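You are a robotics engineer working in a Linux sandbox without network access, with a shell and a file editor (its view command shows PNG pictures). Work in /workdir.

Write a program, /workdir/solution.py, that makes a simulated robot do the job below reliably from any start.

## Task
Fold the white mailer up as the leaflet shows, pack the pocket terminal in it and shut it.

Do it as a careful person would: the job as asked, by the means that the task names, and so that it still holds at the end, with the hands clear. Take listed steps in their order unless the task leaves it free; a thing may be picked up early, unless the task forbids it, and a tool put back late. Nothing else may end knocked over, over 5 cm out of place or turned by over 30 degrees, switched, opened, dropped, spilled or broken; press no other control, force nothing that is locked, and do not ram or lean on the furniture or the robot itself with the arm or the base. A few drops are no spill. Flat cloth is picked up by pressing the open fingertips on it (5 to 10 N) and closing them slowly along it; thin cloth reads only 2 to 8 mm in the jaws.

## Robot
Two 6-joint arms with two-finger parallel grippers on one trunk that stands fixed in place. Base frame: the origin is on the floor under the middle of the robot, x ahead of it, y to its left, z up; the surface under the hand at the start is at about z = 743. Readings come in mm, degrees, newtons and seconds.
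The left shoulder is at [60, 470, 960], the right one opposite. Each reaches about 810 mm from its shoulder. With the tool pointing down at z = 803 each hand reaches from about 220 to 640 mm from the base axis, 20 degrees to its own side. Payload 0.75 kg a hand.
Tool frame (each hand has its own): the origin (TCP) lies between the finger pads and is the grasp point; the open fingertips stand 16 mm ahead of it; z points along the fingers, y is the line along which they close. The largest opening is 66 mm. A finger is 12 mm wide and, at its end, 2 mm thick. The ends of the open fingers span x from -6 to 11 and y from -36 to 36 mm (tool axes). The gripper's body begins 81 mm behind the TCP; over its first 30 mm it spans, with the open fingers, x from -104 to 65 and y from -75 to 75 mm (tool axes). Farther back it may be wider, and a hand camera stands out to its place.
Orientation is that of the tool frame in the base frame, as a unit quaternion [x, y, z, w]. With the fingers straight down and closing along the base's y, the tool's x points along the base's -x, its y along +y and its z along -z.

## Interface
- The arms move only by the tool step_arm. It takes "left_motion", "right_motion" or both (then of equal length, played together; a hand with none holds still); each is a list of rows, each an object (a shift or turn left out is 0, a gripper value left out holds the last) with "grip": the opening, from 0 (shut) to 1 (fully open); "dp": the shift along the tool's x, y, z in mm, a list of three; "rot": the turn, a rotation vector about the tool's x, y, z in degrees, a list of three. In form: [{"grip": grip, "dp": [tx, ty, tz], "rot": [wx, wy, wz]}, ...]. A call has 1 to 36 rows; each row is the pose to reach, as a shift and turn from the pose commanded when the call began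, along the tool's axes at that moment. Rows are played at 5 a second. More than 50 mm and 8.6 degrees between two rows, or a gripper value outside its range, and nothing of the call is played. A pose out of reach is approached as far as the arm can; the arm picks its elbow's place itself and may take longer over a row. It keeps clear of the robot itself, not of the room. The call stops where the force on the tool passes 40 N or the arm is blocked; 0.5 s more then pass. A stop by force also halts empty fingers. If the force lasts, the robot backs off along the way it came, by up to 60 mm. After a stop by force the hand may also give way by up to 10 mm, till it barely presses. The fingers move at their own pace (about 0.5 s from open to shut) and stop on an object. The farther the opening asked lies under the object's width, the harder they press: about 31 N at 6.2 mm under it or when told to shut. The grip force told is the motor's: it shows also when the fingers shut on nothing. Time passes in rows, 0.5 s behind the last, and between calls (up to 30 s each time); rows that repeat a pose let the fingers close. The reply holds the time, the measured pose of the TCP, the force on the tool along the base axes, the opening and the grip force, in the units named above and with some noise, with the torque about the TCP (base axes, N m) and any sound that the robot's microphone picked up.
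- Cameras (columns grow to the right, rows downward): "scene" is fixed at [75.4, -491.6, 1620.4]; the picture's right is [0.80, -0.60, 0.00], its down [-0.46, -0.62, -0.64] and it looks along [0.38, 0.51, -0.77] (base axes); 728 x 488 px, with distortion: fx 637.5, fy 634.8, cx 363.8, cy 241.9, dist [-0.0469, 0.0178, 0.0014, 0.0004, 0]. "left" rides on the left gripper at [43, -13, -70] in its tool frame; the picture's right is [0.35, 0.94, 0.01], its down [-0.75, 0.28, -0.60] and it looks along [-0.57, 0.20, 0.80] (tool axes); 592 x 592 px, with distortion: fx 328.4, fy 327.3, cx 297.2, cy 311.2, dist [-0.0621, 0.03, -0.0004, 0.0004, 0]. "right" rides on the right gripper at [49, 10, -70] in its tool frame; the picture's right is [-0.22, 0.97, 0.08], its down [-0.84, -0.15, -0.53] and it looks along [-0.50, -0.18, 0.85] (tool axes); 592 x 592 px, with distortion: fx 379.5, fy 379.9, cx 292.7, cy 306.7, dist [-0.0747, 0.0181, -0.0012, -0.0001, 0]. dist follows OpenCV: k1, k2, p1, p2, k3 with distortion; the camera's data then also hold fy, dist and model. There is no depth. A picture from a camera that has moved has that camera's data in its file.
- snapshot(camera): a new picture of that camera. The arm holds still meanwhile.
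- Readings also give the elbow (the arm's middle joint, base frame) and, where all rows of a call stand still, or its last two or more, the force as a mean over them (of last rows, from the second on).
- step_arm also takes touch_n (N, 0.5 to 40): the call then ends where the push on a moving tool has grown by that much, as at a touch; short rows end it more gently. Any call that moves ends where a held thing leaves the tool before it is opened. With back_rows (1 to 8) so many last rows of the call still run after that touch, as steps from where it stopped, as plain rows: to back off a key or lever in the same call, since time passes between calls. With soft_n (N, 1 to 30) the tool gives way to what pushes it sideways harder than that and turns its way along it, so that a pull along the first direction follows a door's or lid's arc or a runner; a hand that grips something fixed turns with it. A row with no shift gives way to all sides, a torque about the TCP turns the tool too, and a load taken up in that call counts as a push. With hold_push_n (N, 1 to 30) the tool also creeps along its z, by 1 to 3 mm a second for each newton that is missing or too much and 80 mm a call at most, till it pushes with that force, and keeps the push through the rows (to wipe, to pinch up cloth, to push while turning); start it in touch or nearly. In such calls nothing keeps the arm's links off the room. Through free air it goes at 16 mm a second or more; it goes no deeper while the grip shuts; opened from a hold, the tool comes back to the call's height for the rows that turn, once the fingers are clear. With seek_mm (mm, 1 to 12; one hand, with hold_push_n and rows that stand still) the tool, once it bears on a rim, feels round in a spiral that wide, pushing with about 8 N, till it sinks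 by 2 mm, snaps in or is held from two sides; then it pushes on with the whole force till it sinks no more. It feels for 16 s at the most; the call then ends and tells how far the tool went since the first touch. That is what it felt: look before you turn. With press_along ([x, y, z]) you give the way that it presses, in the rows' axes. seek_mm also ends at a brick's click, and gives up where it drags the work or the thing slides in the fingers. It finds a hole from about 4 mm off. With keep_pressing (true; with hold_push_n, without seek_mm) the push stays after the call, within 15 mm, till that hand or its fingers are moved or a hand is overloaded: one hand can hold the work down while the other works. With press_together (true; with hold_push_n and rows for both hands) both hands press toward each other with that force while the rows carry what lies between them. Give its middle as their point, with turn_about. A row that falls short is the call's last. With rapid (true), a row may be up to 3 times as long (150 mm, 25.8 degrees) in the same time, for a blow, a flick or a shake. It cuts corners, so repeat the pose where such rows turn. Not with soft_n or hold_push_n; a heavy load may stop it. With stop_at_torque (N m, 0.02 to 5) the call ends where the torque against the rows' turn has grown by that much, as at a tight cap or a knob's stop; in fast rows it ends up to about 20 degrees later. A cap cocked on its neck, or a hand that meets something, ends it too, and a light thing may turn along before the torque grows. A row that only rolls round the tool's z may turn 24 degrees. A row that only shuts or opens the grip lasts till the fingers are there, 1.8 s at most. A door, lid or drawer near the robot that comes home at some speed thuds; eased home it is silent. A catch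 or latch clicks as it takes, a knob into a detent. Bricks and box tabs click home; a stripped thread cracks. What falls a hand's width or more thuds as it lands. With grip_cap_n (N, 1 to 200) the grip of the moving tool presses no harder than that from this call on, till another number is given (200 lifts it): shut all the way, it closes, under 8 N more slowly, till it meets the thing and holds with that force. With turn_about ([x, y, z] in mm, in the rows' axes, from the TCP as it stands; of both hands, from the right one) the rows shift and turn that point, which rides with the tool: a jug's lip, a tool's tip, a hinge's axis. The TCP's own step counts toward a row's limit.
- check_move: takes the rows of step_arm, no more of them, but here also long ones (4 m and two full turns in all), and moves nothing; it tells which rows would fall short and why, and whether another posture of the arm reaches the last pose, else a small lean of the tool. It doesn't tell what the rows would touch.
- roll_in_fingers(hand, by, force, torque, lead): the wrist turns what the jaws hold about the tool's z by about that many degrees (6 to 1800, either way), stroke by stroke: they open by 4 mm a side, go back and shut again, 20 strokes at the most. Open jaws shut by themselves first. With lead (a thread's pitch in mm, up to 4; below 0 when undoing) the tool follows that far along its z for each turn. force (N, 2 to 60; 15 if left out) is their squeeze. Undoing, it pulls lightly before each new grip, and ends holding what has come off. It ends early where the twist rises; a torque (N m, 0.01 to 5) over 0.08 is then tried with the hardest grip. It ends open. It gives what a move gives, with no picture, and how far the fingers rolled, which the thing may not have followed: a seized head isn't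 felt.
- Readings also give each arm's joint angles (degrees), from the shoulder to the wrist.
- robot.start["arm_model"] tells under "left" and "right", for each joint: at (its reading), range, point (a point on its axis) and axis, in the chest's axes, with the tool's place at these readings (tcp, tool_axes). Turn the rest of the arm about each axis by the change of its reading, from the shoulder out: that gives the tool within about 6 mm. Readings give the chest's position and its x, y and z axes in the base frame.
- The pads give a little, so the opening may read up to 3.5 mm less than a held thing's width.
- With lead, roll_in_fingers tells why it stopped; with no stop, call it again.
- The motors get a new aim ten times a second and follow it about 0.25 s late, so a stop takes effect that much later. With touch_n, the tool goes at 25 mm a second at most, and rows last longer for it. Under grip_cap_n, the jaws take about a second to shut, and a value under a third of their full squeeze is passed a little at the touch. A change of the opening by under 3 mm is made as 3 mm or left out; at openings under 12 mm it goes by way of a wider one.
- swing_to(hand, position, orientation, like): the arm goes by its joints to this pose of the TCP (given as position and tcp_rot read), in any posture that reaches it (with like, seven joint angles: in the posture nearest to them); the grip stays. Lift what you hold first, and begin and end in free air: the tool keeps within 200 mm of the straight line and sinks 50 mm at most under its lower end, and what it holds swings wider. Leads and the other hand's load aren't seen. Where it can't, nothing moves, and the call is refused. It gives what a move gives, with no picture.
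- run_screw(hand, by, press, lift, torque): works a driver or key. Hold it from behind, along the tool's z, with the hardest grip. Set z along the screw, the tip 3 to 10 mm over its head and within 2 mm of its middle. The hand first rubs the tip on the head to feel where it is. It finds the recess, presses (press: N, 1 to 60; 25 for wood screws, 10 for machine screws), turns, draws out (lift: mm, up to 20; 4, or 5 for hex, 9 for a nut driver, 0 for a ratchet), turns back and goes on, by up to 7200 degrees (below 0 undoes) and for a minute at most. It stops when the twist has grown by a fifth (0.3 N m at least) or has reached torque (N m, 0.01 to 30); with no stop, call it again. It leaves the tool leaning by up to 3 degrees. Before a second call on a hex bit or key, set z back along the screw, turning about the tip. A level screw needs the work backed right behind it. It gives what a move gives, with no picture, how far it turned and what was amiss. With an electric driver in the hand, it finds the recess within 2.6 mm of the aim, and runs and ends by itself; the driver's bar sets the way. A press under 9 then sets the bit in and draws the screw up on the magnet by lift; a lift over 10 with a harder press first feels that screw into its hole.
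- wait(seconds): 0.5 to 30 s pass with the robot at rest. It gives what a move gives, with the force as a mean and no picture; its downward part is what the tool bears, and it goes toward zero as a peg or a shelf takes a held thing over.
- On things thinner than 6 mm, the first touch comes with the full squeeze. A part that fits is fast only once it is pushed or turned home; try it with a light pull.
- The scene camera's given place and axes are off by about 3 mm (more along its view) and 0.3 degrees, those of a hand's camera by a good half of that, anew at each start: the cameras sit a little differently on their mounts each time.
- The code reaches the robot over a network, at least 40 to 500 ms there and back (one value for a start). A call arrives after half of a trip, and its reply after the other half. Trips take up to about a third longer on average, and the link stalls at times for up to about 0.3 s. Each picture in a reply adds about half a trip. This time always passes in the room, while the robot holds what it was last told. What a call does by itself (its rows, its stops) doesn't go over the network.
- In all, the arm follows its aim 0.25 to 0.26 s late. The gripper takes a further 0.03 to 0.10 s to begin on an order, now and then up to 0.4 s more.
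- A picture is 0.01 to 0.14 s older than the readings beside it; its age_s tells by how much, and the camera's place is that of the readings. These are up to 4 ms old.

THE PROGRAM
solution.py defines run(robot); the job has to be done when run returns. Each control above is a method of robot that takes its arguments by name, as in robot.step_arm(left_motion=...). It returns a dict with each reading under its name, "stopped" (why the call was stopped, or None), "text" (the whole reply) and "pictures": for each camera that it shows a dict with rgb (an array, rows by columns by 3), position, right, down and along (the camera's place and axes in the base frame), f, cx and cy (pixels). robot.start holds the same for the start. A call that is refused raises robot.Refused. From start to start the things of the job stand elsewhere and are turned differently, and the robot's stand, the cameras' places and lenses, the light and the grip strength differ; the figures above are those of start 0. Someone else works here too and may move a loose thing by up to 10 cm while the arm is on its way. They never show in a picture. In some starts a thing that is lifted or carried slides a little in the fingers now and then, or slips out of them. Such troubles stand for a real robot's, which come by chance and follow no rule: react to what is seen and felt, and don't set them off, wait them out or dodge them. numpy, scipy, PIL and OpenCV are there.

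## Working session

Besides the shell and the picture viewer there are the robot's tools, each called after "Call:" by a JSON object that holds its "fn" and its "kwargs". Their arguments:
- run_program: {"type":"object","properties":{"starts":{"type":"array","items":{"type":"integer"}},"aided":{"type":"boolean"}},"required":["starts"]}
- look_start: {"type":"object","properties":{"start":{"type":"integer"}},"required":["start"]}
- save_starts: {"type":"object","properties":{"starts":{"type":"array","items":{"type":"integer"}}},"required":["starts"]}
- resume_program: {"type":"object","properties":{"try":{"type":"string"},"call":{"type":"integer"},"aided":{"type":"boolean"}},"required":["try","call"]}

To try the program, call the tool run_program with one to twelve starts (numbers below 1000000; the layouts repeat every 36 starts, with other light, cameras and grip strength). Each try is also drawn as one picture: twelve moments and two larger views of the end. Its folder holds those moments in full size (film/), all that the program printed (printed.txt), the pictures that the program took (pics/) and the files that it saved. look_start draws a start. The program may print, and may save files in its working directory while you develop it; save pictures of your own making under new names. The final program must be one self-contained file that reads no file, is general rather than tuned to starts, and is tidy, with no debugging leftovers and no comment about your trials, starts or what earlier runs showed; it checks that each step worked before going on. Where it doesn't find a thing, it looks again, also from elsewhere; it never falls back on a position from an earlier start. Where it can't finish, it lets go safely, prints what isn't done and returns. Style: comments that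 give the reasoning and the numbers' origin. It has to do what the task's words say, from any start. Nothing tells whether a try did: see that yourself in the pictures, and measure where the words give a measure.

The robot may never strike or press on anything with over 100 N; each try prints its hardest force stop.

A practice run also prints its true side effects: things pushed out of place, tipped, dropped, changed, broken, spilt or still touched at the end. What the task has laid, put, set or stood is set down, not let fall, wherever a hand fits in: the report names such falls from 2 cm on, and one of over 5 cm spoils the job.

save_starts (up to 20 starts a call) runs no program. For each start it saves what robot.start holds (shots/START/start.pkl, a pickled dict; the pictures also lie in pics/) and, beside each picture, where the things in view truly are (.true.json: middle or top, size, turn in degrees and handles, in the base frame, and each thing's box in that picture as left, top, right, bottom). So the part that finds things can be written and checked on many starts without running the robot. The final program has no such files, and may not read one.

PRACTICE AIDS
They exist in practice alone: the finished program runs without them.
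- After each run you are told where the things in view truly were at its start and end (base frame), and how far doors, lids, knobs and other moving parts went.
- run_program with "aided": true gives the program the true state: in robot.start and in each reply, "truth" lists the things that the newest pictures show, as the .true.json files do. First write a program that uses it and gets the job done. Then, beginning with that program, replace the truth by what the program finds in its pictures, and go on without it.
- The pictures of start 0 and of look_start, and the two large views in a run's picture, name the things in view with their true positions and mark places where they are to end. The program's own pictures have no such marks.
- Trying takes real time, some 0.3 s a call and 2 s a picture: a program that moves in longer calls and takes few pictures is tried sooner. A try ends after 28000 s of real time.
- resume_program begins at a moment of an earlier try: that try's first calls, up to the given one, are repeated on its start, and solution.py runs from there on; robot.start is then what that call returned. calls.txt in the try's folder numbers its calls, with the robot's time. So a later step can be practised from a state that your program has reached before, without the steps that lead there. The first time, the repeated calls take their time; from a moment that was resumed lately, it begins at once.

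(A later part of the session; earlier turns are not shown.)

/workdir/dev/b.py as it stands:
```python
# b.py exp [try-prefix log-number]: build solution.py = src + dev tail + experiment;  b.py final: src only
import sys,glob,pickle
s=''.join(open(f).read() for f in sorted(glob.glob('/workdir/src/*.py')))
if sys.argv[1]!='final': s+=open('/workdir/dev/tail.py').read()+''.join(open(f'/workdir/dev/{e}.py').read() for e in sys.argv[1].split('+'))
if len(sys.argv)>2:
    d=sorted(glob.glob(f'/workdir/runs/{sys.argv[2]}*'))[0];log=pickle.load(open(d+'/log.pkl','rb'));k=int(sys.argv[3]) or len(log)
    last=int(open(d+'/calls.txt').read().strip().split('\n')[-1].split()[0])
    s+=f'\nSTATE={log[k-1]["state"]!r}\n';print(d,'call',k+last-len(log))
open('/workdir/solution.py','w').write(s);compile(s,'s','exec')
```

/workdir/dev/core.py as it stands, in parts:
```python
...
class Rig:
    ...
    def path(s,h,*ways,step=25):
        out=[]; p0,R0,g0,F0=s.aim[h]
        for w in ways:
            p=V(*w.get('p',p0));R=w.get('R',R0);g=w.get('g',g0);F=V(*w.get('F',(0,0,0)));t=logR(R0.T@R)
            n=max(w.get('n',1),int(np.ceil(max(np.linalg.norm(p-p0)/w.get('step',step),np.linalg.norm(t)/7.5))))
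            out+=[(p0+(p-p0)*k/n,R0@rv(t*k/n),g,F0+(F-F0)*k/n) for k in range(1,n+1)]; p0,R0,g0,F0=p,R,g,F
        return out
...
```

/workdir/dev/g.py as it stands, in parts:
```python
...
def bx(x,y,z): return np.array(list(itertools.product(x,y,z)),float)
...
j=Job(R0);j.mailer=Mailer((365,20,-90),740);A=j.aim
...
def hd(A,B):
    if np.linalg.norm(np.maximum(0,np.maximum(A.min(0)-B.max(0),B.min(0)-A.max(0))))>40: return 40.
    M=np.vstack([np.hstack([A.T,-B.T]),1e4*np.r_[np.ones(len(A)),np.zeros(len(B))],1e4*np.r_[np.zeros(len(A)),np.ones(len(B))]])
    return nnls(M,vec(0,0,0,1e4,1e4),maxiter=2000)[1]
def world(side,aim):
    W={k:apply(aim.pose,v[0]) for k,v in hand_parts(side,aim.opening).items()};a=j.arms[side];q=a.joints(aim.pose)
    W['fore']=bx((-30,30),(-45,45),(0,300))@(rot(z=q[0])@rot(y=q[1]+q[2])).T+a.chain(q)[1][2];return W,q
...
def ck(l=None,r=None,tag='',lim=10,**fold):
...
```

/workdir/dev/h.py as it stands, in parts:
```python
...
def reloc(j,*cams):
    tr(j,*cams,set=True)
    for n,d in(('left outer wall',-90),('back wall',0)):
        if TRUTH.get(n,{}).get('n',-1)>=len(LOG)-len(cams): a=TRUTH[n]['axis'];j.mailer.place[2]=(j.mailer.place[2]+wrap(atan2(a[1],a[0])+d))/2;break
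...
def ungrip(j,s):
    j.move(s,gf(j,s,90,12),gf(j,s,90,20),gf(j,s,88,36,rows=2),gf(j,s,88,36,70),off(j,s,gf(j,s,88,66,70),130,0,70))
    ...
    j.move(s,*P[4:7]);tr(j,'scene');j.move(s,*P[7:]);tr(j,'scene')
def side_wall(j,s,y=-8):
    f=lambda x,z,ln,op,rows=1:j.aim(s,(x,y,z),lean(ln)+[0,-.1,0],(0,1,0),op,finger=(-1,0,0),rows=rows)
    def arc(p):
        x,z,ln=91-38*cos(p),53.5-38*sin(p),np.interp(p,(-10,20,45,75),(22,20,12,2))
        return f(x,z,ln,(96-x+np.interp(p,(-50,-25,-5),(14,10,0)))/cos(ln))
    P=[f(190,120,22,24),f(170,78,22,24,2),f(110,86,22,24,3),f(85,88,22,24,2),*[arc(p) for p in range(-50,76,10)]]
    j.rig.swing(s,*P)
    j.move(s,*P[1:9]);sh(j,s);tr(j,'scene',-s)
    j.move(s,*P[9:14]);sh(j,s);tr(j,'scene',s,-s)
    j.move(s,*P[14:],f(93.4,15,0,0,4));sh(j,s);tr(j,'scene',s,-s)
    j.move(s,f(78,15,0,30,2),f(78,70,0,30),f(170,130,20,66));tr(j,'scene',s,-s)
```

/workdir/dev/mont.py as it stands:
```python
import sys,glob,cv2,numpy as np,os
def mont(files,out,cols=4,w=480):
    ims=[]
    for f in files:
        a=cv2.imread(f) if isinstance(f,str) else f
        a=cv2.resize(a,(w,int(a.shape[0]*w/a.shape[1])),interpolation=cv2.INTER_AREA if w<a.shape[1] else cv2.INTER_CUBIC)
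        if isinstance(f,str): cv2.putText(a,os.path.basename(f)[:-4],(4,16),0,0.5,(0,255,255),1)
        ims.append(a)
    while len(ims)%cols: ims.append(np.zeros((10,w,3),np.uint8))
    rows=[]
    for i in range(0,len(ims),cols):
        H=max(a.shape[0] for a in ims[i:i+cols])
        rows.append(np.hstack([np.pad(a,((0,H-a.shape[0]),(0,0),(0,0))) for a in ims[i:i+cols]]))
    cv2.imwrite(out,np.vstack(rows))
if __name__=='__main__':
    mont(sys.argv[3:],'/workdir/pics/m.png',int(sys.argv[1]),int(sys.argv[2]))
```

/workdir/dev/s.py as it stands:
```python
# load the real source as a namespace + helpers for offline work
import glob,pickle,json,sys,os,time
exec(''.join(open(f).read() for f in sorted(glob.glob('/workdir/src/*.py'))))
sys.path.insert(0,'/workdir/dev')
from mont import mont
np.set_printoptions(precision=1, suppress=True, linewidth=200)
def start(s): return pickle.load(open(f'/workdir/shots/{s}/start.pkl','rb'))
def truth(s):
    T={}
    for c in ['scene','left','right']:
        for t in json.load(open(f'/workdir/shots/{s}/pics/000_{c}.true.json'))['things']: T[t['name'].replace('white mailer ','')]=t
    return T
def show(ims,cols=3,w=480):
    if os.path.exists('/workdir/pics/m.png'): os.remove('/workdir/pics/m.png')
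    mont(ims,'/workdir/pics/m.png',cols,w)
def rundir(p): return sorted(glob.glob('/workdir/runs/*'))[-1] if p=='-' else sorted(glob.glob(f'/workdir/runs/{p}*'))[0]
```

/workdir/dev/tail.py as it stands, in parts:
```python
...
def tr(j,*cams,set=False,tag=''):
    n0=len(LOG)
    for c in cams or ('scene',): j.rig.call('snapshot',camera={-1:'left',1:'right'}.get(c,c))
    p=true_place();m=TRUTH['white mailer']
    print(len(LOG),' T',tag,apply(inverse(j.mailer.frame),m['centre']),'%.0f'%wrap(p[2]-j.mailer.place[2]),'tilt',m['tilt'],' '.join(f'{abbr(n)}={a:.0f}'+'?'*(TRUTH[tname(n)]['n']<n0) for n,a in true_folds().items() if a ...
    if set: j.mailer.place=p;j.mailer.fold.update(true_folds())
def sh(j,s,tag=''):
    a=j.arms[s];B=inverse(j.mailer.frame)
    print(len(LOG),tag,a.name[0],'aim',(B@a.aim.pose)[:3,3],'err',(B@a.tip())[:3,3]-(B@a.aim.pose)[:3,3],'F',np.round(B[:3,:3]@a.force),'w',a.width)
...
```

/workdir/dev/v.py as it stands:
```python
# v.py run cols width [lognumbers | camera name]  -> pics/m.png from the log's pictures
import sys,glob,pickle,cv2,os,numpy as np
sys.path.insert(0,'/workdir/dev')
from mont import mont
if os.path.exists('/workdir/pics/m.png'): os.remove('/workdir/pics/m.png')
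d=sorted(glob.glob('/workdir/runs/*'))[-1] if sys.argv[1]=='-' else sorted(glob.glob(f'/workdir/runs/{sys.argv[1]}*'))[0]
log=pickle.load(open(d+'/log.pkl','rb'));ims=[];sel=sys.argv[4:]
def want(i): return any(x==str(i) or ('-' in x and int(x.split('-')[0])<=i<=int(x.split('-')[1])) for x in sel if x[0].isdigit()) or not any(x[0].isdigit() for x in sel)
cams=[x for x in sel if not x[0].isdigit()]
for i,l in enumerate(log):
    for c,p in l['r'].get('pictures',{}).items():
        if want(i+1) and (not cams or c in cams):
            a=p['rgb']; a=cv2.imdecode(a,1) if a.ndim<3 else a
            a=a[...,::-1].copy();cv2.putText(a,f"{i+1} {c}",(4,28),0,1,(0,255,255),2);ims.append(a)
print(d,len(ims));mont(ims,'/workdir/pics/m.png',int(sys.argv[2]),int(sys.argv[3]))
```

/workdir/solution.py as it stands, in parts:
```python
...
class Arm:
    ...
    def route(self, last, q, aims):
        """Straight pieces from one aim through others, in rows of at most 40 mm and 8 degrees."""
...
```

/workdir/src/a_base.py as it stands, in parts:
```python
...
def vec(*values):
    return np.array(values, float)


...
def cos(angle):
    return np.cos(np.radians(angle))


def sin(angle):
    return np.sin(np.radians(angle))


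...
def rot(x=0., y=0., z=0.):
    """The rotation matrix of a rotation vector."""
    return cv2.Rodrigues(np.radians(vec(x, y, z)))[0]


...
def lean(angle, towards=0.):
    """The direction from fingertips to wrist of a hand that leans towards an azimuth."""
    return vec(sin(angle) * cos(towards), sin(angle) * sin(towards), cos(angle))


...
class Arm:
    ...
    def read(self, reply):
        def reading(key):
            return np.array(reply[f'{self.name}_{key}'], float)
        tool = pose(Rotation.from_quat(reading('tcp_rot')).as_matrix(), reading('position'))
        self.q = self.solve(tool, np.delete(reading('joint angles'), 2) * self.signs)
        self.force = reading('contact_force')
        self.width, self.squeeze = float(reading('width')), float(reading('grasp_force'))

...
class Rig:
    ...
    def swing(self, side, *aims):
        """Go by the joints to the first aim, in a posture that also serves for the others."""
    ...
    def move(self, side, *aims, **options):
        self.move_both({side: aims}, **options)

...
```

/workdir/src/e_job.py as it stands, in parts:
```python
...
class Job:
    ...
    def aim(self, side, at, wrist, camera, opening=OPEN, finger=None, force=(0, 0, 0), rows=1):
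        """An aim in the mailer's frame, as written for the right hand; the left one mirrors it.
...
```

Call:
{"fn": "resume_program", "kwargs": {"try": "031_start0", "call": 149, "aided": true}}

```text
start 0: the program ran to its end; ended at 362 s after 37 calls; force stops 0; side effects: none; picture: runs/033_start0/film.png
truly, at the start (base frame, mm): white mailer middle [321.0, -31.0, 744.0], turned -92.0 degrees; pocket terminal middle [590.0, -297.0, 756.0], turned 93.0 degrees; white mailer inside top [325.0, -31.0, 745.0], turned -92.0 degrees; white mailer right inner wall middle [316.0, -209.0, 744.0], turned to 0.0 degrees (shut 90.0, open 0.0); white mailer right wall top middle [317.0, -181.0, 744.0], turned to 0.0 degrees (shut 90.0, open 0.0); white mailer left outer wall middle [325.0, 91.0, 744.0], turned to 0.0 degrees (shut 90.0, open 0.0); white mailer left back ear middle [405.0, 85.0, 744.0], turned to 0.0 degrees (shut 90.0, open 0.0); white mailer right outer wall middle [318.0, -153.0, 744.0], turned to 0.0 degrees (shut 90.0, open 0.0); white mailer left wall top middle [326.0, 120.0, 744.0], turned to 0.0 degrees (shut 90.0, open 0.0); white mailer back wall middle [404.0, -33.0, 744.0], turned to -0.0 degrees (shut 90.0, open 0.0); white mailer right back ear middle [399.0, -151.0, 744.0], turned to 0.0 degrees (shut 90.0, open 0.0); white mailer left inner wall middle [327.0, 147.0, 744.0], turned to 0.0 degrees (shut 90.0, open 0.0); white mailer left front ear middle [244.0, 89.0, 744.0], turned to -0.0 degrees (shut 90.0, open 0.0); white mailer front wall middle [240.0, -28.0, 744.0], turned to 0.0 degrees (shut 90.0, open 0.0); white mailer left lid wing middle [490.0, 71.0, 744.0], turned to 0.0 degrees (shut 90.0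, open 0.0); white mailer right front ear middle [238.0, -146.0, 744.0], turned to -0.0 degrees (shut 90.0, open 0.0)
truly, at the end (base frame, mm): white mailer middle [366.0, 30.0, 744.0], turned -89.0 degrees; pocket terminal middle [590.0, -297.0, 756.0], turned 93.0 degrees; white mailer inside top [370.0, 31.0, 745.0], turned -89.0 degrees; white mailer right inner wall middle [369.0, -116.0, 809.0], turned to 2.5 degrees (shut 90.0, open 0.0); white mailer right lid wing middle [457.0, -74.0, 848.0], turned to -0.0 degrees (shut 90.0, open 0.0); white mailer right outer wall middle [368.0, -82.0, 764.0], turned to 49.3 degrees (shut 90.0, open 0.0); white mailer right front ear middle [335.0, -65.0, 770.0], turned to 87.3 degrees (shut 90.0, open 0.0); white mailer left front ear middle [330.0, 125.0, 770.0], turned to 84.5 degrees (shut 90.0, open 0.0); white mailer right back ear middle [408.0, -63.0, 774.0], turned to 87.0 degrees (shut 90.0, open 0.0); white mailer left inner wall middle [362.0, 209.0, 745.0], turned to 0.5 degrees (shut 90.0, open 0.0); white mailer left wall top middle [362.0, 181.0, 744.0], turned to 0.1 degrees (shut 90.0, open 0.0); white mailer left outer wall middle [363.0, 152.0, 744.0], turned to 0.7 degrees (shut 90.0, open 0.0); white mailer left lid wing middle [452.0, 139.0, 848.0], turned to 1.2 degrees (shut 90.0, open 0.0); white mailer left back ear middle [404.0, 128.0, 774.0], turned to 81.6 degrees (shut 90.0, open 0.0); white mailer front wall middle [308.0, 29.0, 769.0], turned to 86.2 degrees (shut 90.0, open 0.0); white mailer lid middle [454.0, 32.0, 846.0], turned to -0.0 degrees (shut 90.0, open 0.0)
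truly, parts that move: white mailer right inner wall turns from 90 (shut) to 0 (open) degrees: 0 at the start, 0 to 9.2 on the way, 2.5 at the end; white mailer right wall top turns from 90 (shut) to 0 (open) degrees: 0 at the start, -0.6 to 10.9 on the way, 5.8 at the end; white mailer left outer wall turns from 90 (shut) to 0 (open) degrees: 0 at the start, 0 to 10 on the way, 0.7 at the end; white mailer left back ear turns from 90 (shut) to 0 (open) degrees: 0 at the start, 0 to 81.8 on the way, 81.6 at the end; white mailer right outer wall turns from 90 (shut) to 0 (open) degrees: 0 at the start, 0 to 90.5 on the way, 49.3 at the end; white mailer left wall top turns from 90 (shut) to 0 (open) degrees: 0 at the start, -0.4 to 0.1 on the way, 0.1 at the end; white mailer back wall turns from 90 (shut) to 0 (open) degrees: -0 at the start, -0 to 73 on the way, 72.7 at the end; white mailer right back ear turns from 90 (shut) to 0 (open) degrees: 0 at the start, 0 to 91.2 on the way, 87 at the end
1  T  [0. 1. 1.] 0 tilt 0 FW=76 LFE=89 LBE=82 RFE=87 RBE=87
5  l aim [-42. -56.  27.] err [-0.9  0.2 -0.9] F [-1. -2.  2.] w 1.0
8  l aim [-47.5 -56.   35.9] err [-0.7 -1.2 -1.2] F [1. 1. 2.] w 1.0
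11  T  [-1.  2.  1.] 0 tilt 1 FW=89 BW=73 LFE=84 LBE=82 ROW=33 RWT=8 RIW=7 RFE=87 RBE=87
13  T  [-1.  2.  1.] 0 tilt 0 FW=89 BW=73 LFE=84 LBE=82 ROW=90 RWT=11 RIW=9 RFE=90 RBE=91
15  T  [-1.  2.  1.] 0 tilt 0 FW=89 BW=73 LFE=84 LBE=82 ROW=44 RFE=87 RBE=91?
19  r aim [76. -8. 51.] err [ 1.8  1.5 -0.1] F [ 2. -1.  1.] w 47.9
21  T  [-1.  1.  1.] 0 tilt 0 FW=90 BW=73 LFE=84 LBE=82 ROW=87 RFE=89 RBE=89
22  r aim [78.9 -8.  24.9] err [ 2.7  2.5 -0.1] F [ 3. -1.  1.] w 34.6
25  T  [-1.  1.  1.] 0 tilt 0 FW=90 BW=73 LFE=84 LBE=82 ROW=87 RFE=89 RBE=89
26  r aim [93.4 -8.  15. ] err [0.6 5.6 8.1] F [ 6. -2. 10.] w 2.8
29  T  [-3.  3.  1.] 1 tilt 0 FW=90 BW=73 LFE=84 LBE=82 ROW=90 RWT=3 RIW=3 RFE=89? RBE=90
33  T  [-1.  2.  1.] 0 tilt 0 FW=90 BW=73 LFE=84 LBE=82 ROW=49 RWT=6 RIW=2 RFE=87 RBE=87
37  T  [-1.  2.  1.] 0 tilt 0 FW=86 BW=73? LFE=84 LBE=82 ROW=49 RWT=6? RIW=2 RFE=87 RBE=87
```

```bash
cd /workdir && python - <<'E'
p='dev/h.py';s=open(p).read()
s=s.replace("P=[f(190,120,22,24),f(170,78,22,24,2),f(110,86,22,24,3)","P=[f(215,120,20,24),f(210,45,20,24,2),f(180,45,20,24,2),f(150,68,20,24,2),f(110,84,22,24,3)")
open(p,'w').write(s)
E
cat > dev/x.py <<'E'
def main(j):
    side_wall(j,1);ungrip(j,-1);reloc(j,'scene',-1,1)
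E
python dev/b.py h+x 033 15
```

```text
/workdir/runs/033_start0 call 164
```

Call:
{"fn": "resume_program", "kwargs": {"try": "033_start0", "call": 164, "aided": true}}

```text
start 0: the program ran to its end; ended at 341 s after 0 calls; force stops 0; side effects: pack box front is still touched; picture: runs/034_start0/film.png
truly, at the start (base frame, mm): white mailer middle [321.0, -31.0, 744.0], turned -92.0 degrees; pocket terminal middle [590.0, -297.0, 756.0], turned 93.0 degrees; white mailer inside top [325.0, -31.0, 745.0], turned -92.0 degrees; white mailer right inner wall middle [316.0, -209.0, 744.0], turned to 0.0 degrees (shut 90.0, open 0.0); white mailer right wall top middle [317.0, -181.0, 744.0], turned to 0.0 degrees (shut 90.0, open 0.0); white mailer left outer wall middle [325.0, 91.0, 744.0], turned to 0.0 degrees (shut 90.0, open 0.0); white mailer left back ear middle [405.0, 85.0, 744.0], turned to 0.0 degrees (shut 90.0, open 0.0); white mailer right outer wall middle [318.0, -153.0, 744.0], turned to 0.0 degrees (shut 90.0, open 0.0); white mailer left wall top middle [326.0, 120.0, 744.0], turned to 0.0 degrees (shut 90.0, open 0.0); white mailer back wall middle [404.0, -33.0, 744.0], turned to -0.0 degrees (shut 90.0, open 0.0); white mailer right back ear middle [399.0, -151.0, 744.0], turned to 0.0 degrees (shut 90.0, open 0.0); white mailer left inner wall middle [327.0, 147.0, 744.0], turned to 0.0 degrees (shut 90.0, open 0.0); white mailer left front ear middle [244.0, 89.0, 744.0], turned to -0.0 degrees (shut 90.0, open 0.0); white mailer front wall middle [240.0, -28.0, 744.0], turned to 0.0 degrees (shut 90.0, open 0.0); white mailer left lid wing middle [490.0, 71.0, 744.0], turned to 0.0 degrees (shut 90.0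, open 0.0); white mailer right front ear middle [238.0, -146.0, 744.0], turned to -0.0 degrees (shut 90.0, open 0.0)
truly, at the end (base frame, mm): white mailer middle [366.0, 30.0, 744.0], turned -89.0 degrees; pocket terminal middle [590.0, -297.0, 756.0], turned 93.0 degrees; white mailer inside top [370.0, 30.0, 745.0], turned -89.0 degrees; white mailer left front ear middle [332.0, 125.0, 769.0], turned to 84.5 degrees (shut 90.0, open 0.0); white mailer front wall middle [309.0, 29.0, 770.0], turned to 89.3 degrees (shut 90.0, open 0.0); white mailer left outer wall middle [363.0, 152.0, 744.0], turned to 0.9 degrees (shut 90.0, open 0.0); white mailer right inner wall middle [369.0, -124.0, 802.0], turned to 1.4 degrees (shut 90.0, open 0.0); white mailer left back ear middle [404.0, 128.0, 774.0], turned to 81.6 degrees (shut 90.0, open 0.0); white mailer left wall top middle [362.0, 180.0, 745.0], turned to 0.1 degrees (shut 90.0, open 0.0); white mailer right wall top middle [369.0, -105.0, 782.0], turned to 1.3 degrees (shut 90.0, open 0.0); white mailer back wall middle [429.0, 32.0, 769.0], turned to 72.9 degrees (shut 90.0, open 0.0); white mailer left inner wall middle [362.0, 208.0, 746.0], turned to 0.5 degrees (shut 90.0, open 0.0); white mailer right front ear middle [336.0, -65.0, 769.0], turned to 87.3 degrees (shut 90.0, open 0.0); white mailer right outer wall middle [368.0, -84.0, 762.0], turned to 43.8 degrees (shut 90.0, open 0.0); white mailer right lid wing middle [457.0, -74.0, 848.0], turned to -0.0 degrees (shut 90.0, open 0.0); white mailer left lid wing middle [451.0, 139.0, 848.0], turned to 1.2 degrees (shut 90.0, open 0.0)
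truly, parts that move: white mailer right inner wall turns from 90 (shut) to 0 (open) degrees: 0 at the start, 0 to 9.2 on the way, 1.4 at the end; white mailer right wall top turns from 90 (shut) to 0 (open) degrees: 0 at the start, -0.6 to 10.9 on the way, 1.3 at the end; white mailer left outer wall turns from 90 (shut) to 0 (open) degrees: 0 at the start, 0 to 10 on the way, 0.9 at the end; white mailer left back ear turns from 90 (shut) to 0 (open) degrees: 0 at the start, 0 to 81.8 on the way, 81.6 at the end; white mailer right outer wall turns from 90 (shut) to 0 (open) degrees: 0 at the start, 0 to 90.5 on the way, 43.8 at the end; white mailer left wall top turns from 90 (shut) to 0 (open) degrees: 0 at the start, -0.4 to 0.1 on the way, 0.1 at the end; white mailer back wall turns from 90 (shut) to 0 (open) degrees: -0 at the start, -0 to 73 on the way, 72.9 at the end; white mailer right back ear turns from 90 (shut) to 0 (open) degrees: 0 at the start, 0 to 91.2 on the way, 91.2 at the end
Traceback (most recent call last):
  File "solution.py", line 748, in run
    try: main(j)
         ~~~~^^^
  File "solution.py", line 835, in main
    side_wall(j,1);ungrip(j,-1);reloc(j,'scene',-1,1)
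    ~~~~~~~~~^^^^^
  File "solution.py", line 829, in side_wall
    j.rig.swing(s,*P)
    ~~~~~~~~~~~^^^^^^
  File "solution.py", line 287, in swing
    raise Setback(f'a place is out of the {arm.name} arm\'s reach')
<run_path>.Setback: a place is out of the right arm's reach
```

```bash
cd /workdir && cat > dev/t.py <<'E'
from g import *
j.mailer.place=vec(364,29,-89)
base=dict(FW=90,BW=89,RFE=88,RBE=88,LFE=88,LBE=88)
for be,y in((20,-8),):
  for s in(1,-1):
    h=j.aim(-s,vec(42,-56,27),lean(35),(-1,0,0),0)
    def f(x,z,ln,op,b=be):
        w=rot(y=ln)@lean(b,-90);return j.aim(s,(x,y,z),w,(0,-1,0),op,finger=(-1,0,0))
    def arc(p):
        x,z,ln=91-38*cos(p),53.5-38*sin(p),np.interp(p,(-10,20,45,75),(22,20,12,2))
        return f(x,z,ln,round((96-x+np.interp(p,(-50,-25,-5),(14,10,0)))/cos(ln)))
    P=[(f(184,20,50,0,0),15,3),(f(140,70,50,0,0),55,8),(f(110,84,22,0,0),75,8),(arc(-50),90,20),(arc(-10),90,40),(arc(20),90,55),(arc(50),90,70),(arc(70),90,80),(f(90,15,0,6),90,90)]
    for a,o,t in P:
        c='LR'[s>0]
        ck(*((None,a) if s>0 else (a,None)),(be,s,t),**base,**{c+'OW':o,c+'WT':t,c+'IW':t})
    ck(*((h,arc(-10)) if s>0 else (arc(-10),h)),'both',**base)
E
cd dev; python t.py
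```

```text
(20, 1, 3) R[ 26  35 122  93  44 -58] t+1/RIW=1 f+1/RIW=-2 f-1/RIW=2
(20, 1, 8) R[ 32  28 118  88  41 -43]
(20, 1, 8) R[46 27 99 24 41 28] t+1/RIW=-1 f+1/RIW=-4 t-1/RIW=1
(20, 1, 20) R[ 56  25 107 -13  19  70] t+1/RIW=-3 f+1/RIW=0
(20, 1, 40) R[ 57  30 105 -17  17  74] t+1/RIW=1
(20, 1, 55) R[ 57  33 104 -20  18  78] t+1/RIW=1 t-1/ROW=2 t-1/RFE=1
(20, 1, 70) R[ 59  36  97 -24  30  79] t-1/ROW=1 t-1/RFE=2 d405/L=3 d405/TF=1 d405/RLW=7
(20, 1, 80) R[ 60  38  93 -25  38  79] t+1/RIW=2 t-1/ROW=1 t-1/RFE=1 f-1/ROW=2 f-1/RFE=2 d405/L=-2 d405/TF=-3 d405/RLW=2
(20, 1, 90) R[ 61  39  91 -26  42  78] t+1/RIW=2 f+1/RIW=1 t-1/ROW=1 t-1/RFE=1 f-1/ROW=1 f-1/RWT=0 f-1/RFE=1 d405/L=-2 d405/TF=-2 d405/RLW=0
both L[-48  30 116 -76  23 -70] t+1/FW=1 f+1/FW=-0 t-1/FW=-1 f-1/FW=-1 f-1/LFE=1 R[ 57  30 105 -17  17  74]
(20, -1, 3) L[-17  32 129 -92  47  65] f+1/LIW=2 t-1/LIW=1 f-1/LIW=-2
(20, -1, 8) L[-25  24 127 -88  44  50]
(20, -1, 8) L[-40  20 110 -28  37 -21] t+1/LIW=1 t-1/LIW=-1 f-1/LIW=-4
(20, -1, 20) L[-51  19 119  14  13 -69] t-1/LIW=-3 f-1/LIW=0
(20, -1, 40) L[-53  24 117  20  11 -76] t-1/LIW=1
(20, -1, 55) L[-53  27 116  27  11 -83] t+1/LOW=2 t+1/LFE=1 t-1/LIW=1
(20, -1, 70) L[-56  30 110  29  23 -84] t+1/LOW=1 t+1/LFE=2 d405/L=3 d405/TF=1 d405/LLW=7
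(20, -1, 80) L[-57  32 106  30  31 -83] t+1/LOW=1 t+1/LFE=1 f+1/LOW=2 f+1/LFE=2 t-1/LIW=2 d405/L=-2 d405/TF=-3 d405/LLW=2
(20, -1, 90) L[-57  33 105  30  35 -82] t+1/LOW=1 t+1/LFE=1 f+1/LOW=1 f+1/LWT=0 f+1/LFE=1 t-1/LIW=2 f-1/LIW=1 d405/L=-2 d405/TF=-2 d405/LLW=0
both L[-53  24 117  20  11 -76] R[ 53  35 105  63  24  87] t+1/FW=-1 f+1/FW=-1 f+1/RFE=1 t-1/FW=1 f-1/FW=0
```

```bash
cd /workdir && cat > dev/dry.py <<'E'
# dry run of the built solution.py: reach, joint limits, clearance of hands to table/platform/each other
import sys;sys.path.insert(0,'/workdir/dev')
import g,numpy as np,traceback
N={'__name__':'sol'};exec(open('/workdir/solution.py').read(),N)
j=N['_loads'](N['STATE']) if 'STATE' in N else N['Job'](g.R0);g.j=j
for k in('tr','sh','reloc'): N[k]=lambda*a,**k:None
W={}
def note(k,d,lim):
    w=[f.name for f in traceback.extract_stack() if f.filename=='<string>' and f.name not in('move','move_both','swing','turn_joints','main','park')];k=(w[0] if w else '',*k)
    if d<lim: W[k]=min(W.get(k,99),round(d))
def check(P):
    Wd={s:g.world(s,a._replace(opening=round(a.opening/6)*6))[0] for s,a in P.items()}
    for s in P:
        for k,v in Wd[s].items():
            if k[0] not in 'tf' or k=='fore': note((s,k,'table'),v[:,2].min()-j.mailer.table,8);note((s,k,'plat'),g.hd(v,g.bx((-200,175),(-605,605),(813,833))),12)
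    for k,v in Wd[-1].items():
        for n,w in Wd[1].items(): note((k,n),g.hd(v,w),20)
R=N['Rig'];mb=R.move_both
def move_both(self,aims,**o):
    rt={s:[a.aim]+[r for r,_ in a.route(a.aim,a.planned,aims.get(s,()))] for s,a in self.arms.items()}
    for i in range(max(map(len,rt.values()))): check({s:r[min(i,len(r)-1)] for s,r in rt.items()})
    mb(self,aims,**o)
def call(self,c,**a):
    for arm in self.arms.values(): arm.q=arm.planned;arm.width=arm.aim.opening
    return dict(stopped=None,text='')
R.move_both=move_both;R.call=call
try: N['main'](j);print('dry ok',W)
except Exception: print(traceback.format_exc()[-500:],W)
E
python - <<'E'
p='dev/h.py';s=open(p).read()
s=s.replace("P=[f(215,120,20,24),f(210,45,20,24,2),f(180,45,20,24,2),f(150,68,20,24,2),f(110,84,22,24,3)","P=[f(215,120,8,24),f(210,45,8,24,2),f(185,45,8,24,2),f(155,68,10,24,2),f(110,84,15,24,3)")
open(p,'w').write(s)
E
python dev/b.py h+x 033 15; python dev/dry.py
```

```text
/workdir/runs/033_start0 call 164
dry ok {}
```

Call:
{"fn": "resume_program", "kwargs": {"try": "033_start0", "call": 164, "aided": true}}

```text
start 0: the program ran to its end; ended at 363 s after 22 calls; force stops 0; side effects: none; picture: runs/035_start0/film.png
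truly, at the start (base frame, mm): white mailer middle [321.0, -31.0, 744.0], turned -92.0 degrees; pocket terminal middle [590.0, -297.0, 756.0], turned 93.0 degrees; white mailer inside top [325.0, -31.0, 745.0], turned -92.0 degrees; white mailer right inner wall middle [316.0, -209.0, 744.0], turned to 0.0 degrees (shut 90.0, open 0.0); white mailer right wall top middle [317.0, -181.0, 744.0], turned to 0.0 degrees (shut 90.0, open 0.0); white mailer left outer wall middle [325.0, 91.0, 744.0], turned to 0.0 degrees (shut 90.0, open 0.0); white mailer left back ear middle [405.0, 85.0, 744.0], turned to 0.0 degrees (shut 90.0, open 0.0); white mailer right outer wall middle [318.0, -153.0, 744.0], turned to 0.0 degrees (shut 90.0, open 0.0); white mailer left wall top middle [326.0, 120.0, 744.0], turned to 0.0 degrees (shut 90.0, open 0.0); white mailer back wall middle [404.0, -33.0, 744.0], turned to -0.0 degrees (shut 90.0, open 0.0); white mailer right back ear middle [399.0, -151.0, 744.0], turned to 0.0 degrees (shut 90.0, open 0.0); white mailer left inner wall middle [327.0, 147.0, 744.0], turned to 0.0 degrees (shut 90.0, open 0.0); white mailer left front ear middle [244.0, 89.0, 744.0], turned to -0.0 degrees (shut 90.0, open 0.0); white mailer front wall middle [240.0, -28.0, 744.0], turned to 0.0 degrees (shut 90.0, open 0.0); white mailer left lid wing middle [490.0, 71.0, 744.0], turned to 0.0 degrees (shut 90.0, open 0.0); white mailer right front ear middle [238.0, -146.0, 744.0], turned to -0.0 degrees (shut 90.0, open 0.0)
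truly, at the end (base frame, mm): white mailer middle [362.0, 25.0, 744.0], turned -90.0 degrees; pocket terminal middle [590.0, -297.0, 756.0], turned 93.0 degrees; white mailer inside top [366.0, 25.0, 745.0], turned -90.0 degrees; white mailer right wall top middle [363.0, -104.0, 787.0], turned to 25.3 degrees (shut 90.0, open 0.0); white mailer right inner wall middle [363.0, -85.0, 805.0], turned to 63.6 degrees (shut 90.0, open 0.0); white mailer right lid wing middle [447.0, -81.0, 849.0], turned to -0.0 degrees (shut 90.0, open 0.0); white mailer right outer wall middle [363.0, -87.0, 764.0], turned to 51.0 degrees (shut 90.0, open 0.0); white mailer right front ear middle [329.0, -70.0, 770.0], turned to 87.3 degrees (shut 90.0, open 0.0); white mailer right back ear middle [401.0, -69.0, 774.0], turned to 86.9 degrees (shut 90.0, open 0.0); white mailer left front ear middle [328.0, 120.0, 770.0], turned to 84.5 degrees (shut 90.0, open 0.0); white mailer left inner wall middle [361.0, 203.0, 745.0], turned to 0.5 degrees (shut 90.0, open 0.0); white mailer left wall top middle [361.0, 175.0, 744.0], turned to 0.1 degrees (shut 90.0, open 0.0); white mailer left lid wing middle [445.0, 132.0, 849.0], turned to 1.2 degrees (shut 90.0, open 0.0); white mailer left outer wall middle [361.0, 147.0, 744.0], turned to 0.8 degrees (shut 90.0, open 0.0); white mailer left back ear middle [400.0, 122.0, 774.0], turned to 81.6 degrees (shut 90.0, open 0.0); white mailer lid middle [446.0, 26.0, 847.0], turned to -0.1 degrees (shut 90.0, open 0.0)
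truly, parts that move: white mailer right inner wall turns from 90 (shut) to 0 (open) degrees: 0 at the start, 0 to 118.9 on the way, 63.6 at the end; white mailer right wall top turns from 90 (shut) to 0 (open) degrees: 0 at the start, 0 to 52.3 on the way, 25.3 at the end; white mailer left outer wall turns from 90 (shut) to 0 (open) degrees: 0 at the start, 0 to 1.3 on the way, 0.8 at the end; white mailer left back ear turns from 90 (shut) to 0 (open) degrees: 0 at the start, 0 to 81.6 on the way, 81.6 at the end; white mailer right outer wall turns from 90 (shut) to 0 (open) degrees: 0 at the start, 0 to 90.6 on the way, 51 at the end; white mailer left wall top turns from 90 (shut) to 0 (open) degrees: 0 at the start, 0 to 0.1 on the way, 0.1 at the end; white mailer back wall turns from 90 (shut) to 0 (open) degrees: -0 at the start, -0 to 75 on the way, 75 at the end; white mailer right back ear turns from 90 (shut) to 0 (open) degrees: 0 at the start, 0 to 97.5 on the way, 86.9 at the end
4  r aim [82.4 -8.  62.7] err [ 0.6  1.2 -0.3] F [ 3. -1.  1.] w 53.5
6  T  [-1.  1.  1.] 0 tilt 0 FW=90 BW=73 LFE=84 LBE=82 ROW=90 RWT=52 RIW=14 RFE=90 RBE=98
7  r aim [75.6 -8.  33.1] err [1.3 4.5 2.6] F [ 4. -2.  4.] w 43.4
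10  T  [-1.  2.  1.] 0 tilt 0 FW=90 BW=73 LFE=84 LBE=82 ROW=91 RWT=31 RIW=80 RFE=95 RBE=93
11  r aim [93.4 -8.  15. ] err [-7.7  4.9 13.3] F [ 3. -2. 12.] w 21.7
14  T  [-2.  2.  1.] 0 tilt 0 FW=90 BW=74 LFE=84 LBE=82 ROW=90 RWT=31 RIW=119 RFE=95? RBE=90
18  T  [ 4.  -2.1  3. ] -1 tilt 1 FW=90 BW=75 LFE=84 LBE=82 ROW=52 RWT=25 RIW=64 RFE=87 RBE=87
22  T  [ 4.  -2.1  1. ] -1 tilt 0 FW=90? BW=75? LFE=84 LBE=82 ROW=51 RWT=25 RIW=64 RFE=87 RBE=87
```

```bash
cd /workdir && python dev/v.py 035 3 460 6-18 left right
```

```text
/workdir/runs/035_start0 7
```

View /workdir/pics/m.png

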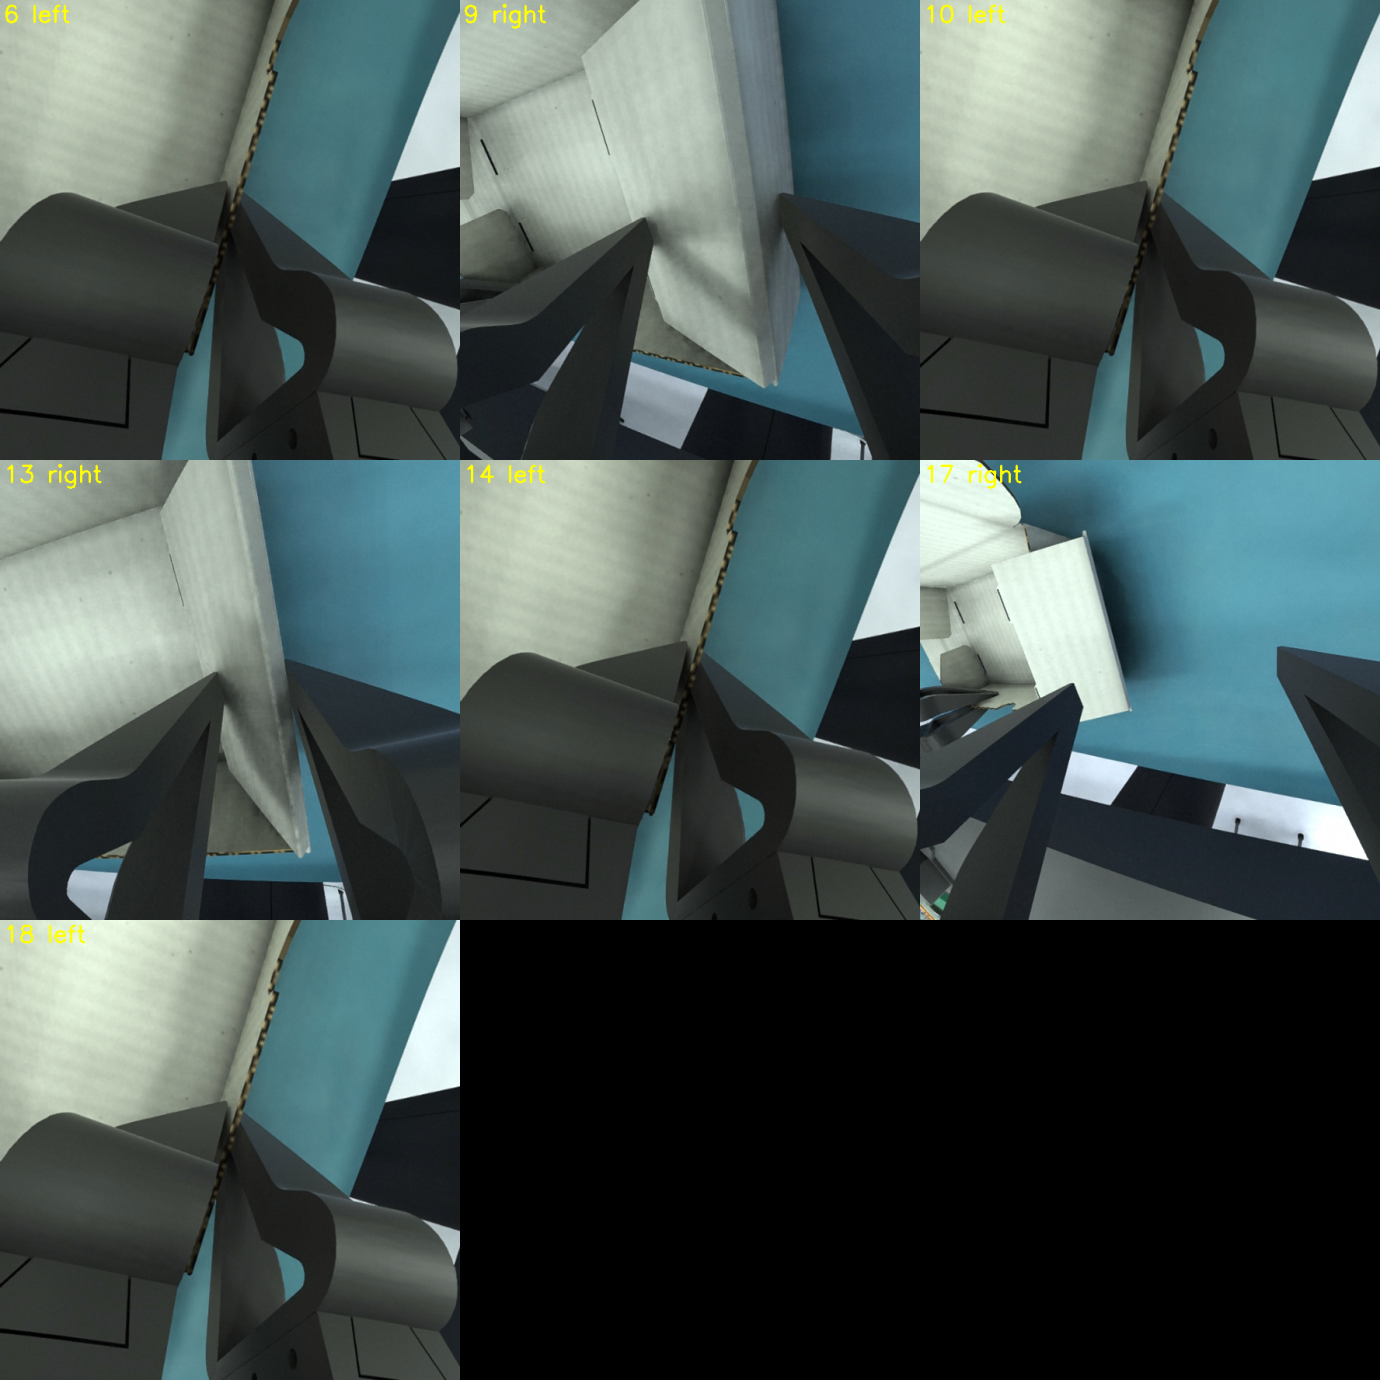

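```bash
cd /workdir && python - <<'E'
p='dev/h.py';s=open(p).read()
s=s[:s.index('def side_wall')]+'''def right_back(j,s):
    f=lambda x,y,z,rows=1:j.aim(s,(x,y,z),lean(55),(-1,0,0),66,finger=(0,1,0),rows=rows)
    P=[f(190,105,150),f(150,105,125),f(80,105,105,2),f(80,48,105,6),f(80,72,105,10),f(80,90,105),f(190,90,150)]
    j.rig.swing(s,*P);j.move(s,*P[1:4]);tr(j,'scene');j.move(s,*P[4:]);tr(j,'scene')
def side_wall(j,s,y=-8):
    f=lambda x,z,ln,op,rows=1,F=(0,0,0):j.aim(s,(x,y,z),lean(ln)+[0,-.1,0],(0,1,0),op,finger=(-1,0,0),rows=rows,force=F)
    def arc(p):
        x,z,ln=91-38*cos(p),53.5-38*sin(p),np.interp(p,(-10,20,45,75),(22,20,12,2))
        return f(x,z,ln,(96-x+np.interp(p,(-50,-25,-5),(14,10,0)))/cos(ln),F=(0,0,-3*(p>-20)))
    P=[f(215,120,8,24),f(210,45,8,24,2),f(185,45,8,24,2),f(155,68,10,24,2),f(110,86,15,24,3),f(85,90,22,24,2),*[arc(p) for p in range(-50,76,10)]]
    j.rig.swing(s,*P)
    j.move(s,*P[1:11]);sh(j,s);tr(j,'scene',s)
    j.move(s,*P[11:16]);sh(j,s);tr(j,s)
    j.move(s,*P[16:],f(93.4,15,0,0,4,(0,0,-3)));sh(j,s);tr(j,'scene',s)
    j.move(s,f(78,15,0,30,2),f(70,30,0,50),f(70,100,0,66),f(170,130,10,66));tr(j,'scene',s)
'''
open(p,'w').write(s)
E
cat > dev/x.py <<'E'
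def main(j):
    right_back(j,1);side_wall(j,1);ungrip(j,-1);reloc(j,'scene',-1,1)
E
python dev/b.py h+x 033 15; python dev/dry.py
```

```text
/workdir/runs/033_start0 call 164
dry ok {}
```

Call:
{"fn": "resume_program", "kwargs": {"try": "033_start0", "call": 164, "aided": true}}

```text
start 0: the program ran to its end; ended at 375 s after 25 calls; force stops 0; side effects: none; picture: runs/036_start0/film.png
truly, at the start (base frame, mm): white mailer middle [321.0, -31.0, 744.0], turned -92.0 degrees; pocket terminal middle [590.0, -297.0, 756.0], turned 93.0 degrees; white mailer inside top [325.0, -31.0, 745.0], turned -92.0 degrees; white mailer right inner wall middle [316.0, -209.0, 744.0], turned to 0.0 degrees (shut 90.0, open 0.0); white mailer right wall top middle [317.0, -181.0, 744.0], turned to 0.0 degrees (shut 90.0, open 0.0); white mailer left outer wall middle [325.0, 91.0, 744.0], turned to 0.0 degrees (shut 90.0, open 0.0); white mailer left back ear middle [405.0, 85.0, 744.0], turned to 0.0 degrees (shut 90.0, open 0.0); white mailer right outer wall middle [318.0, -153.0, 744.0], turned to 0.0 degrees (shut 90.0, open 0.0); white mailer left wall top middle [326.0, 120.0, 744.0], turned to 0.0 degrees (shut 90.0, open 0.0); white mailer back wall middle [404.0, -33.0, 744.0], turned to -0.0 degrees (shut 90.0, open 0.0); white mailer right back ear middle [399.0, -151.0, 744.0], turned to 0.0 degrees (shut 90.0, open 0.0); white mailer left inner wall middle [327.0, 147.0, 744.0], turned to 0.0 degrees (shut 90.0, open 0.0); white mailer left front ear middle [244.0, 89.0, 744.0], turned to -0.0 degrees (shut 90.0, open 0.0); white mailer front wall middle [240.0, -28.0, 744.0], turned to 0.0 degrees (shut 90.0, open 0.0);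 white mailer left lid wing middle [490.0, 71.0, 744.0], turned to 0.0 degrees (shut 90.0, open 0.0); white mailer right front ear middle [238.0, -146.0, 744.0], turned to -0.0 degrees (shut 90.0, open 0.0)
truly, at the end (base frame, mm): white mailer middle [364.0, 29.0, 744.0], turned -89.0 degrees; pocket terminal middle [590.0, -297.0, 756.0], turned 93.0 degrees; white mailer inside top [368.0, 29.0, 745.0], turned -89.0 degrees; white mailer right wall top middle [366.0, -99.0, 786.0], turned to 56.8 degrees (shut 90.0, open 0.0); white mailer right inner wall middle [365.0, -79.0, 805.0], turned to 31.4 degrees (shut 90.0, open 0.0); white mailer right lid wing middle [428.0, -77.0, 853.0], turned to 0.0 degrees (shut 90.0, open 0.0); white mailer right outer wall middle [365.0, -83.0, 764.0], turned to 50.9 degrees (shut 90.0, open 0.0); white mailer left lid wing middle [424.0, 137.0, 853.0], turned to 1.2 degrees (shut 90.0, open 0.0); white mailer left front ear middle [329.0, 124.0, 770.0], turned to 84.5 degrees (shut 90.0, open 0.0); white mailer left inner wall middle [361.0, 207.0, 744.0], turned to 0.5 degrees (shut 90.0, open 0.0); white mailer right back ear middle [399.0, -65.0, 770.0], turned to 87.1 degrees (shut 90.0, open 0.0); white mailer left wall top middle [362.0, 180.0, 744.0], turned to 0.1 degrees (shut 90.0, open 0.0); white mailer left outer wall middle [362.0, 151.0, 744.0], turned to 0.2 degrees (shut 90.0, open 0.0); white mailer left back ear middle [396.0, 127.0, 770.0], turned to 81.6 degrees (shut 90.0, open 0.0); white mailer lid middle [426.0, 30.0, 850.0], turned to 1.3 degrees (shut 90.0, open 0.0); white mailer tuck flap middle [430.0, 30.0, 928.0], turned to -0.1 degrees (shut 90.0, open 0.0)
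truly, parts that move: white mailer right inner wall turns from 90 (shut) to 0 (open) degrees: 0 at the start, 0 to 63.3 on the way, 31.4 at the end; white mailer right wall top turns from 90 (shut) to 0 (open) degrees: 0 at the start, 0 to 102.8 on the way, 56.8 at the end; white mailer left outer wall turns from 90 (shut) to 0 (open) degrees: 0 at the start, 0 to 0.9 on the way, 0.2 at the end; white mailer left back ear turns from 90 (shut) to 0 (open) degrees: 0 at the start, 0 to 81.6 on the way, 81.6 at the end; white mailer right outer wall turns from 90 (shut) to 0 (open) degrees: 0 at the start, 0 to 90.5 on the way, 50.9 at the end; white mailer left wall top turns from 90 (shut) to 0 (open) degrees: 0 at the start, 0 to 0.1 on the way, 0.1 at the end; white mailer back wall turns from 90 (shut) to 0 (open) degrees: -0 at the start, -0 to 86 on the way, 85.9 at the end; white mailer right back ear turns from 90 (shut) to 0 (open) degrees: 0 at the start, 0 to 90.1 on the way, 87.1 at the end
5  T  [ 1. -1.  1.] 0 tilt 0 FW=90 BW=73? L=2 LFE=84 LBE=82 ROW=44 RFE=87 RBE=88
7  T  [-0. -1.  1.] 0 tilt 0 FW=90 BW=86 LFE=84 LBE=82 ROW=44? RFE=87 RBE=88?
11  r aim [76. -8. 51.] err [ 2.4  0.9 -3.3] F [ 3. -1.  2.] w 47.2
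13  T  [0. 0. 1.] 0 tilt 0 FW=90 BW=86 LFE=84 LBE=82 ROW=90 RWT=75 RIW=12 RFE=90 RBE=90
14  r aim [78.9 -8.  24.9] err [ 2.3  2.2 -1.5] F [ 3. -1.  2.] w 35.3
15  T  [0. 0. 1.] 0 tilt 0 FW=90 BW=86 LFE=84 LBE=82 ROW=90 RWT=103 RIW=29 RFE=90? RBE=90?
16  r aim [93.4 -8.  15. ] err [-3.3  3.6  3.6] F [1. 0. 5.] w 15.4
18  T  [-1.  0.  1.] 0 tilt 0 FW=90 BW=86 LFE=84 LBE=82 ROW=89 RWT=100 RIW=63 RFE=90? RBE=90?
21  T  [0. 0. 1.] 0 tilt 0 FW=90 BW=86 LFE=84 LBE=82 ROW=51 RWT=57 RIW=31 RFE=90? RBE=90?
25  T  [0. 0. 1.] 0 tilt 0 FW=90? BW=86? LFE=84 LBE=82 ROW=51 RWT=57 RIW=31 RFE=90? RBE=87
```

```bash
cd /workdir && python dev/v.py 036 2 592 15-18 right; cat > dev/t.py <<'E'
from s import *
log=pickle.load(open(rundir('036')+'/log.pkl','rb'))
print(log[15]['r']['text']);print([t for t in log[17]['r']['truth'] if 'inner' in t['name'] or 'top' in t['name'] or 'right outer' in t['name']])
E
cd dev; python t.py
```

```text
/workdir/runs/036_start0 2
time_s: 368.2
left_position: [299.9, 81.5, 776.5]
left_tcp_rot: [-0.667, 0.686, -0.204, -0.207]
left_contact_force: [-1.6, 2.0, 2.3]
left_ft_torque: [0.12, 0.0, -0.02]
left_width: 1.0
left_grasp_force: 30.6
left_joint angles: [48.8, 29.7, 0.0, 116.2, 71.6, 23.3, 72.3]
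left_elbow: [192.1, 319.2, 1191.1]
right_position: [354.5, -54.6, 779.5]
right_tcp_rot: [0.997, 0.048, 0.063, -0.013]
right_contact_force: [0.2, -0.5, 4.8]
right_ft_torque: [0.51, -0.04, -0.03]
right_width: 15.4
right_grasp_force: 28.4
right_joint angles: [56.6, 41.1, 0.0, 83.2, -6.5, 50.4, -125.2]
right_elbow: [192.9, -267.9, 1147.0]
right joints allow a turn about the tool's z of: [300.0, -50.0]
chest position: [-0.1, -0.0, 960.1]
chest axes: [[1.0, 0.0, 0.0001], [0.0, 1.0, 0.0], [-0.0001, 0.0, 1.0]]
[{'name': 'white mailer right inner wall', 'centre': [366.0, -54.0, 770.0], 'handles': [[366.0, -49.0, 753.0]], 'moves': 'turns', 'axis': [-1.0, -0.02, 0.0], 'pivot': [366.0, -62.0, 795.0], 'now': 63.3, 'shut_open': [90.0, 0.0]}, {'name': 'white mailer right outer wall', 'centre': [366.0, -66.0, 770.0], 'moves': 'turns', 'axis': [-1.0, -0.02, 0.0], 'pivot': [366.0, -66.0, 744.0], 'now': 89.2, 'shut_open': [90.0, 0.0]}, {'name': 'white mailer right wall top', 'centre': [366.0, -64.0, 795.0], 'moves': 'turns', 'axis': [-1.0, -0.02, 0.0], 'pivot': [366.0, -67.0, 796.0], 'now': 99.9, 'shut_open': [90.0, 0.0]}, {'name': 'white mailer left wall top', 'centre': [361.0, 180.0, 744.0], 'moves': 'turns', 'axis': [1.0, 0.02, 0.0], 'pivot': [361.0, 178.0, 744.0], 'now': 0.1, 'shut_open': [90.0, 0.0]}, {'name': 'white mailer left inner wall', 'centre': [361.0, 208.0, 744.0], 'handles': [[360.0, 226.0, 745.0]], 'moves': 'turns', 'axis': [1.0, 0.02, 0.0], 'pivot': [361.0, 182.0, 744.0], 'now': 0.5, 'shut_open': [90.0, 0.0]}]
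```

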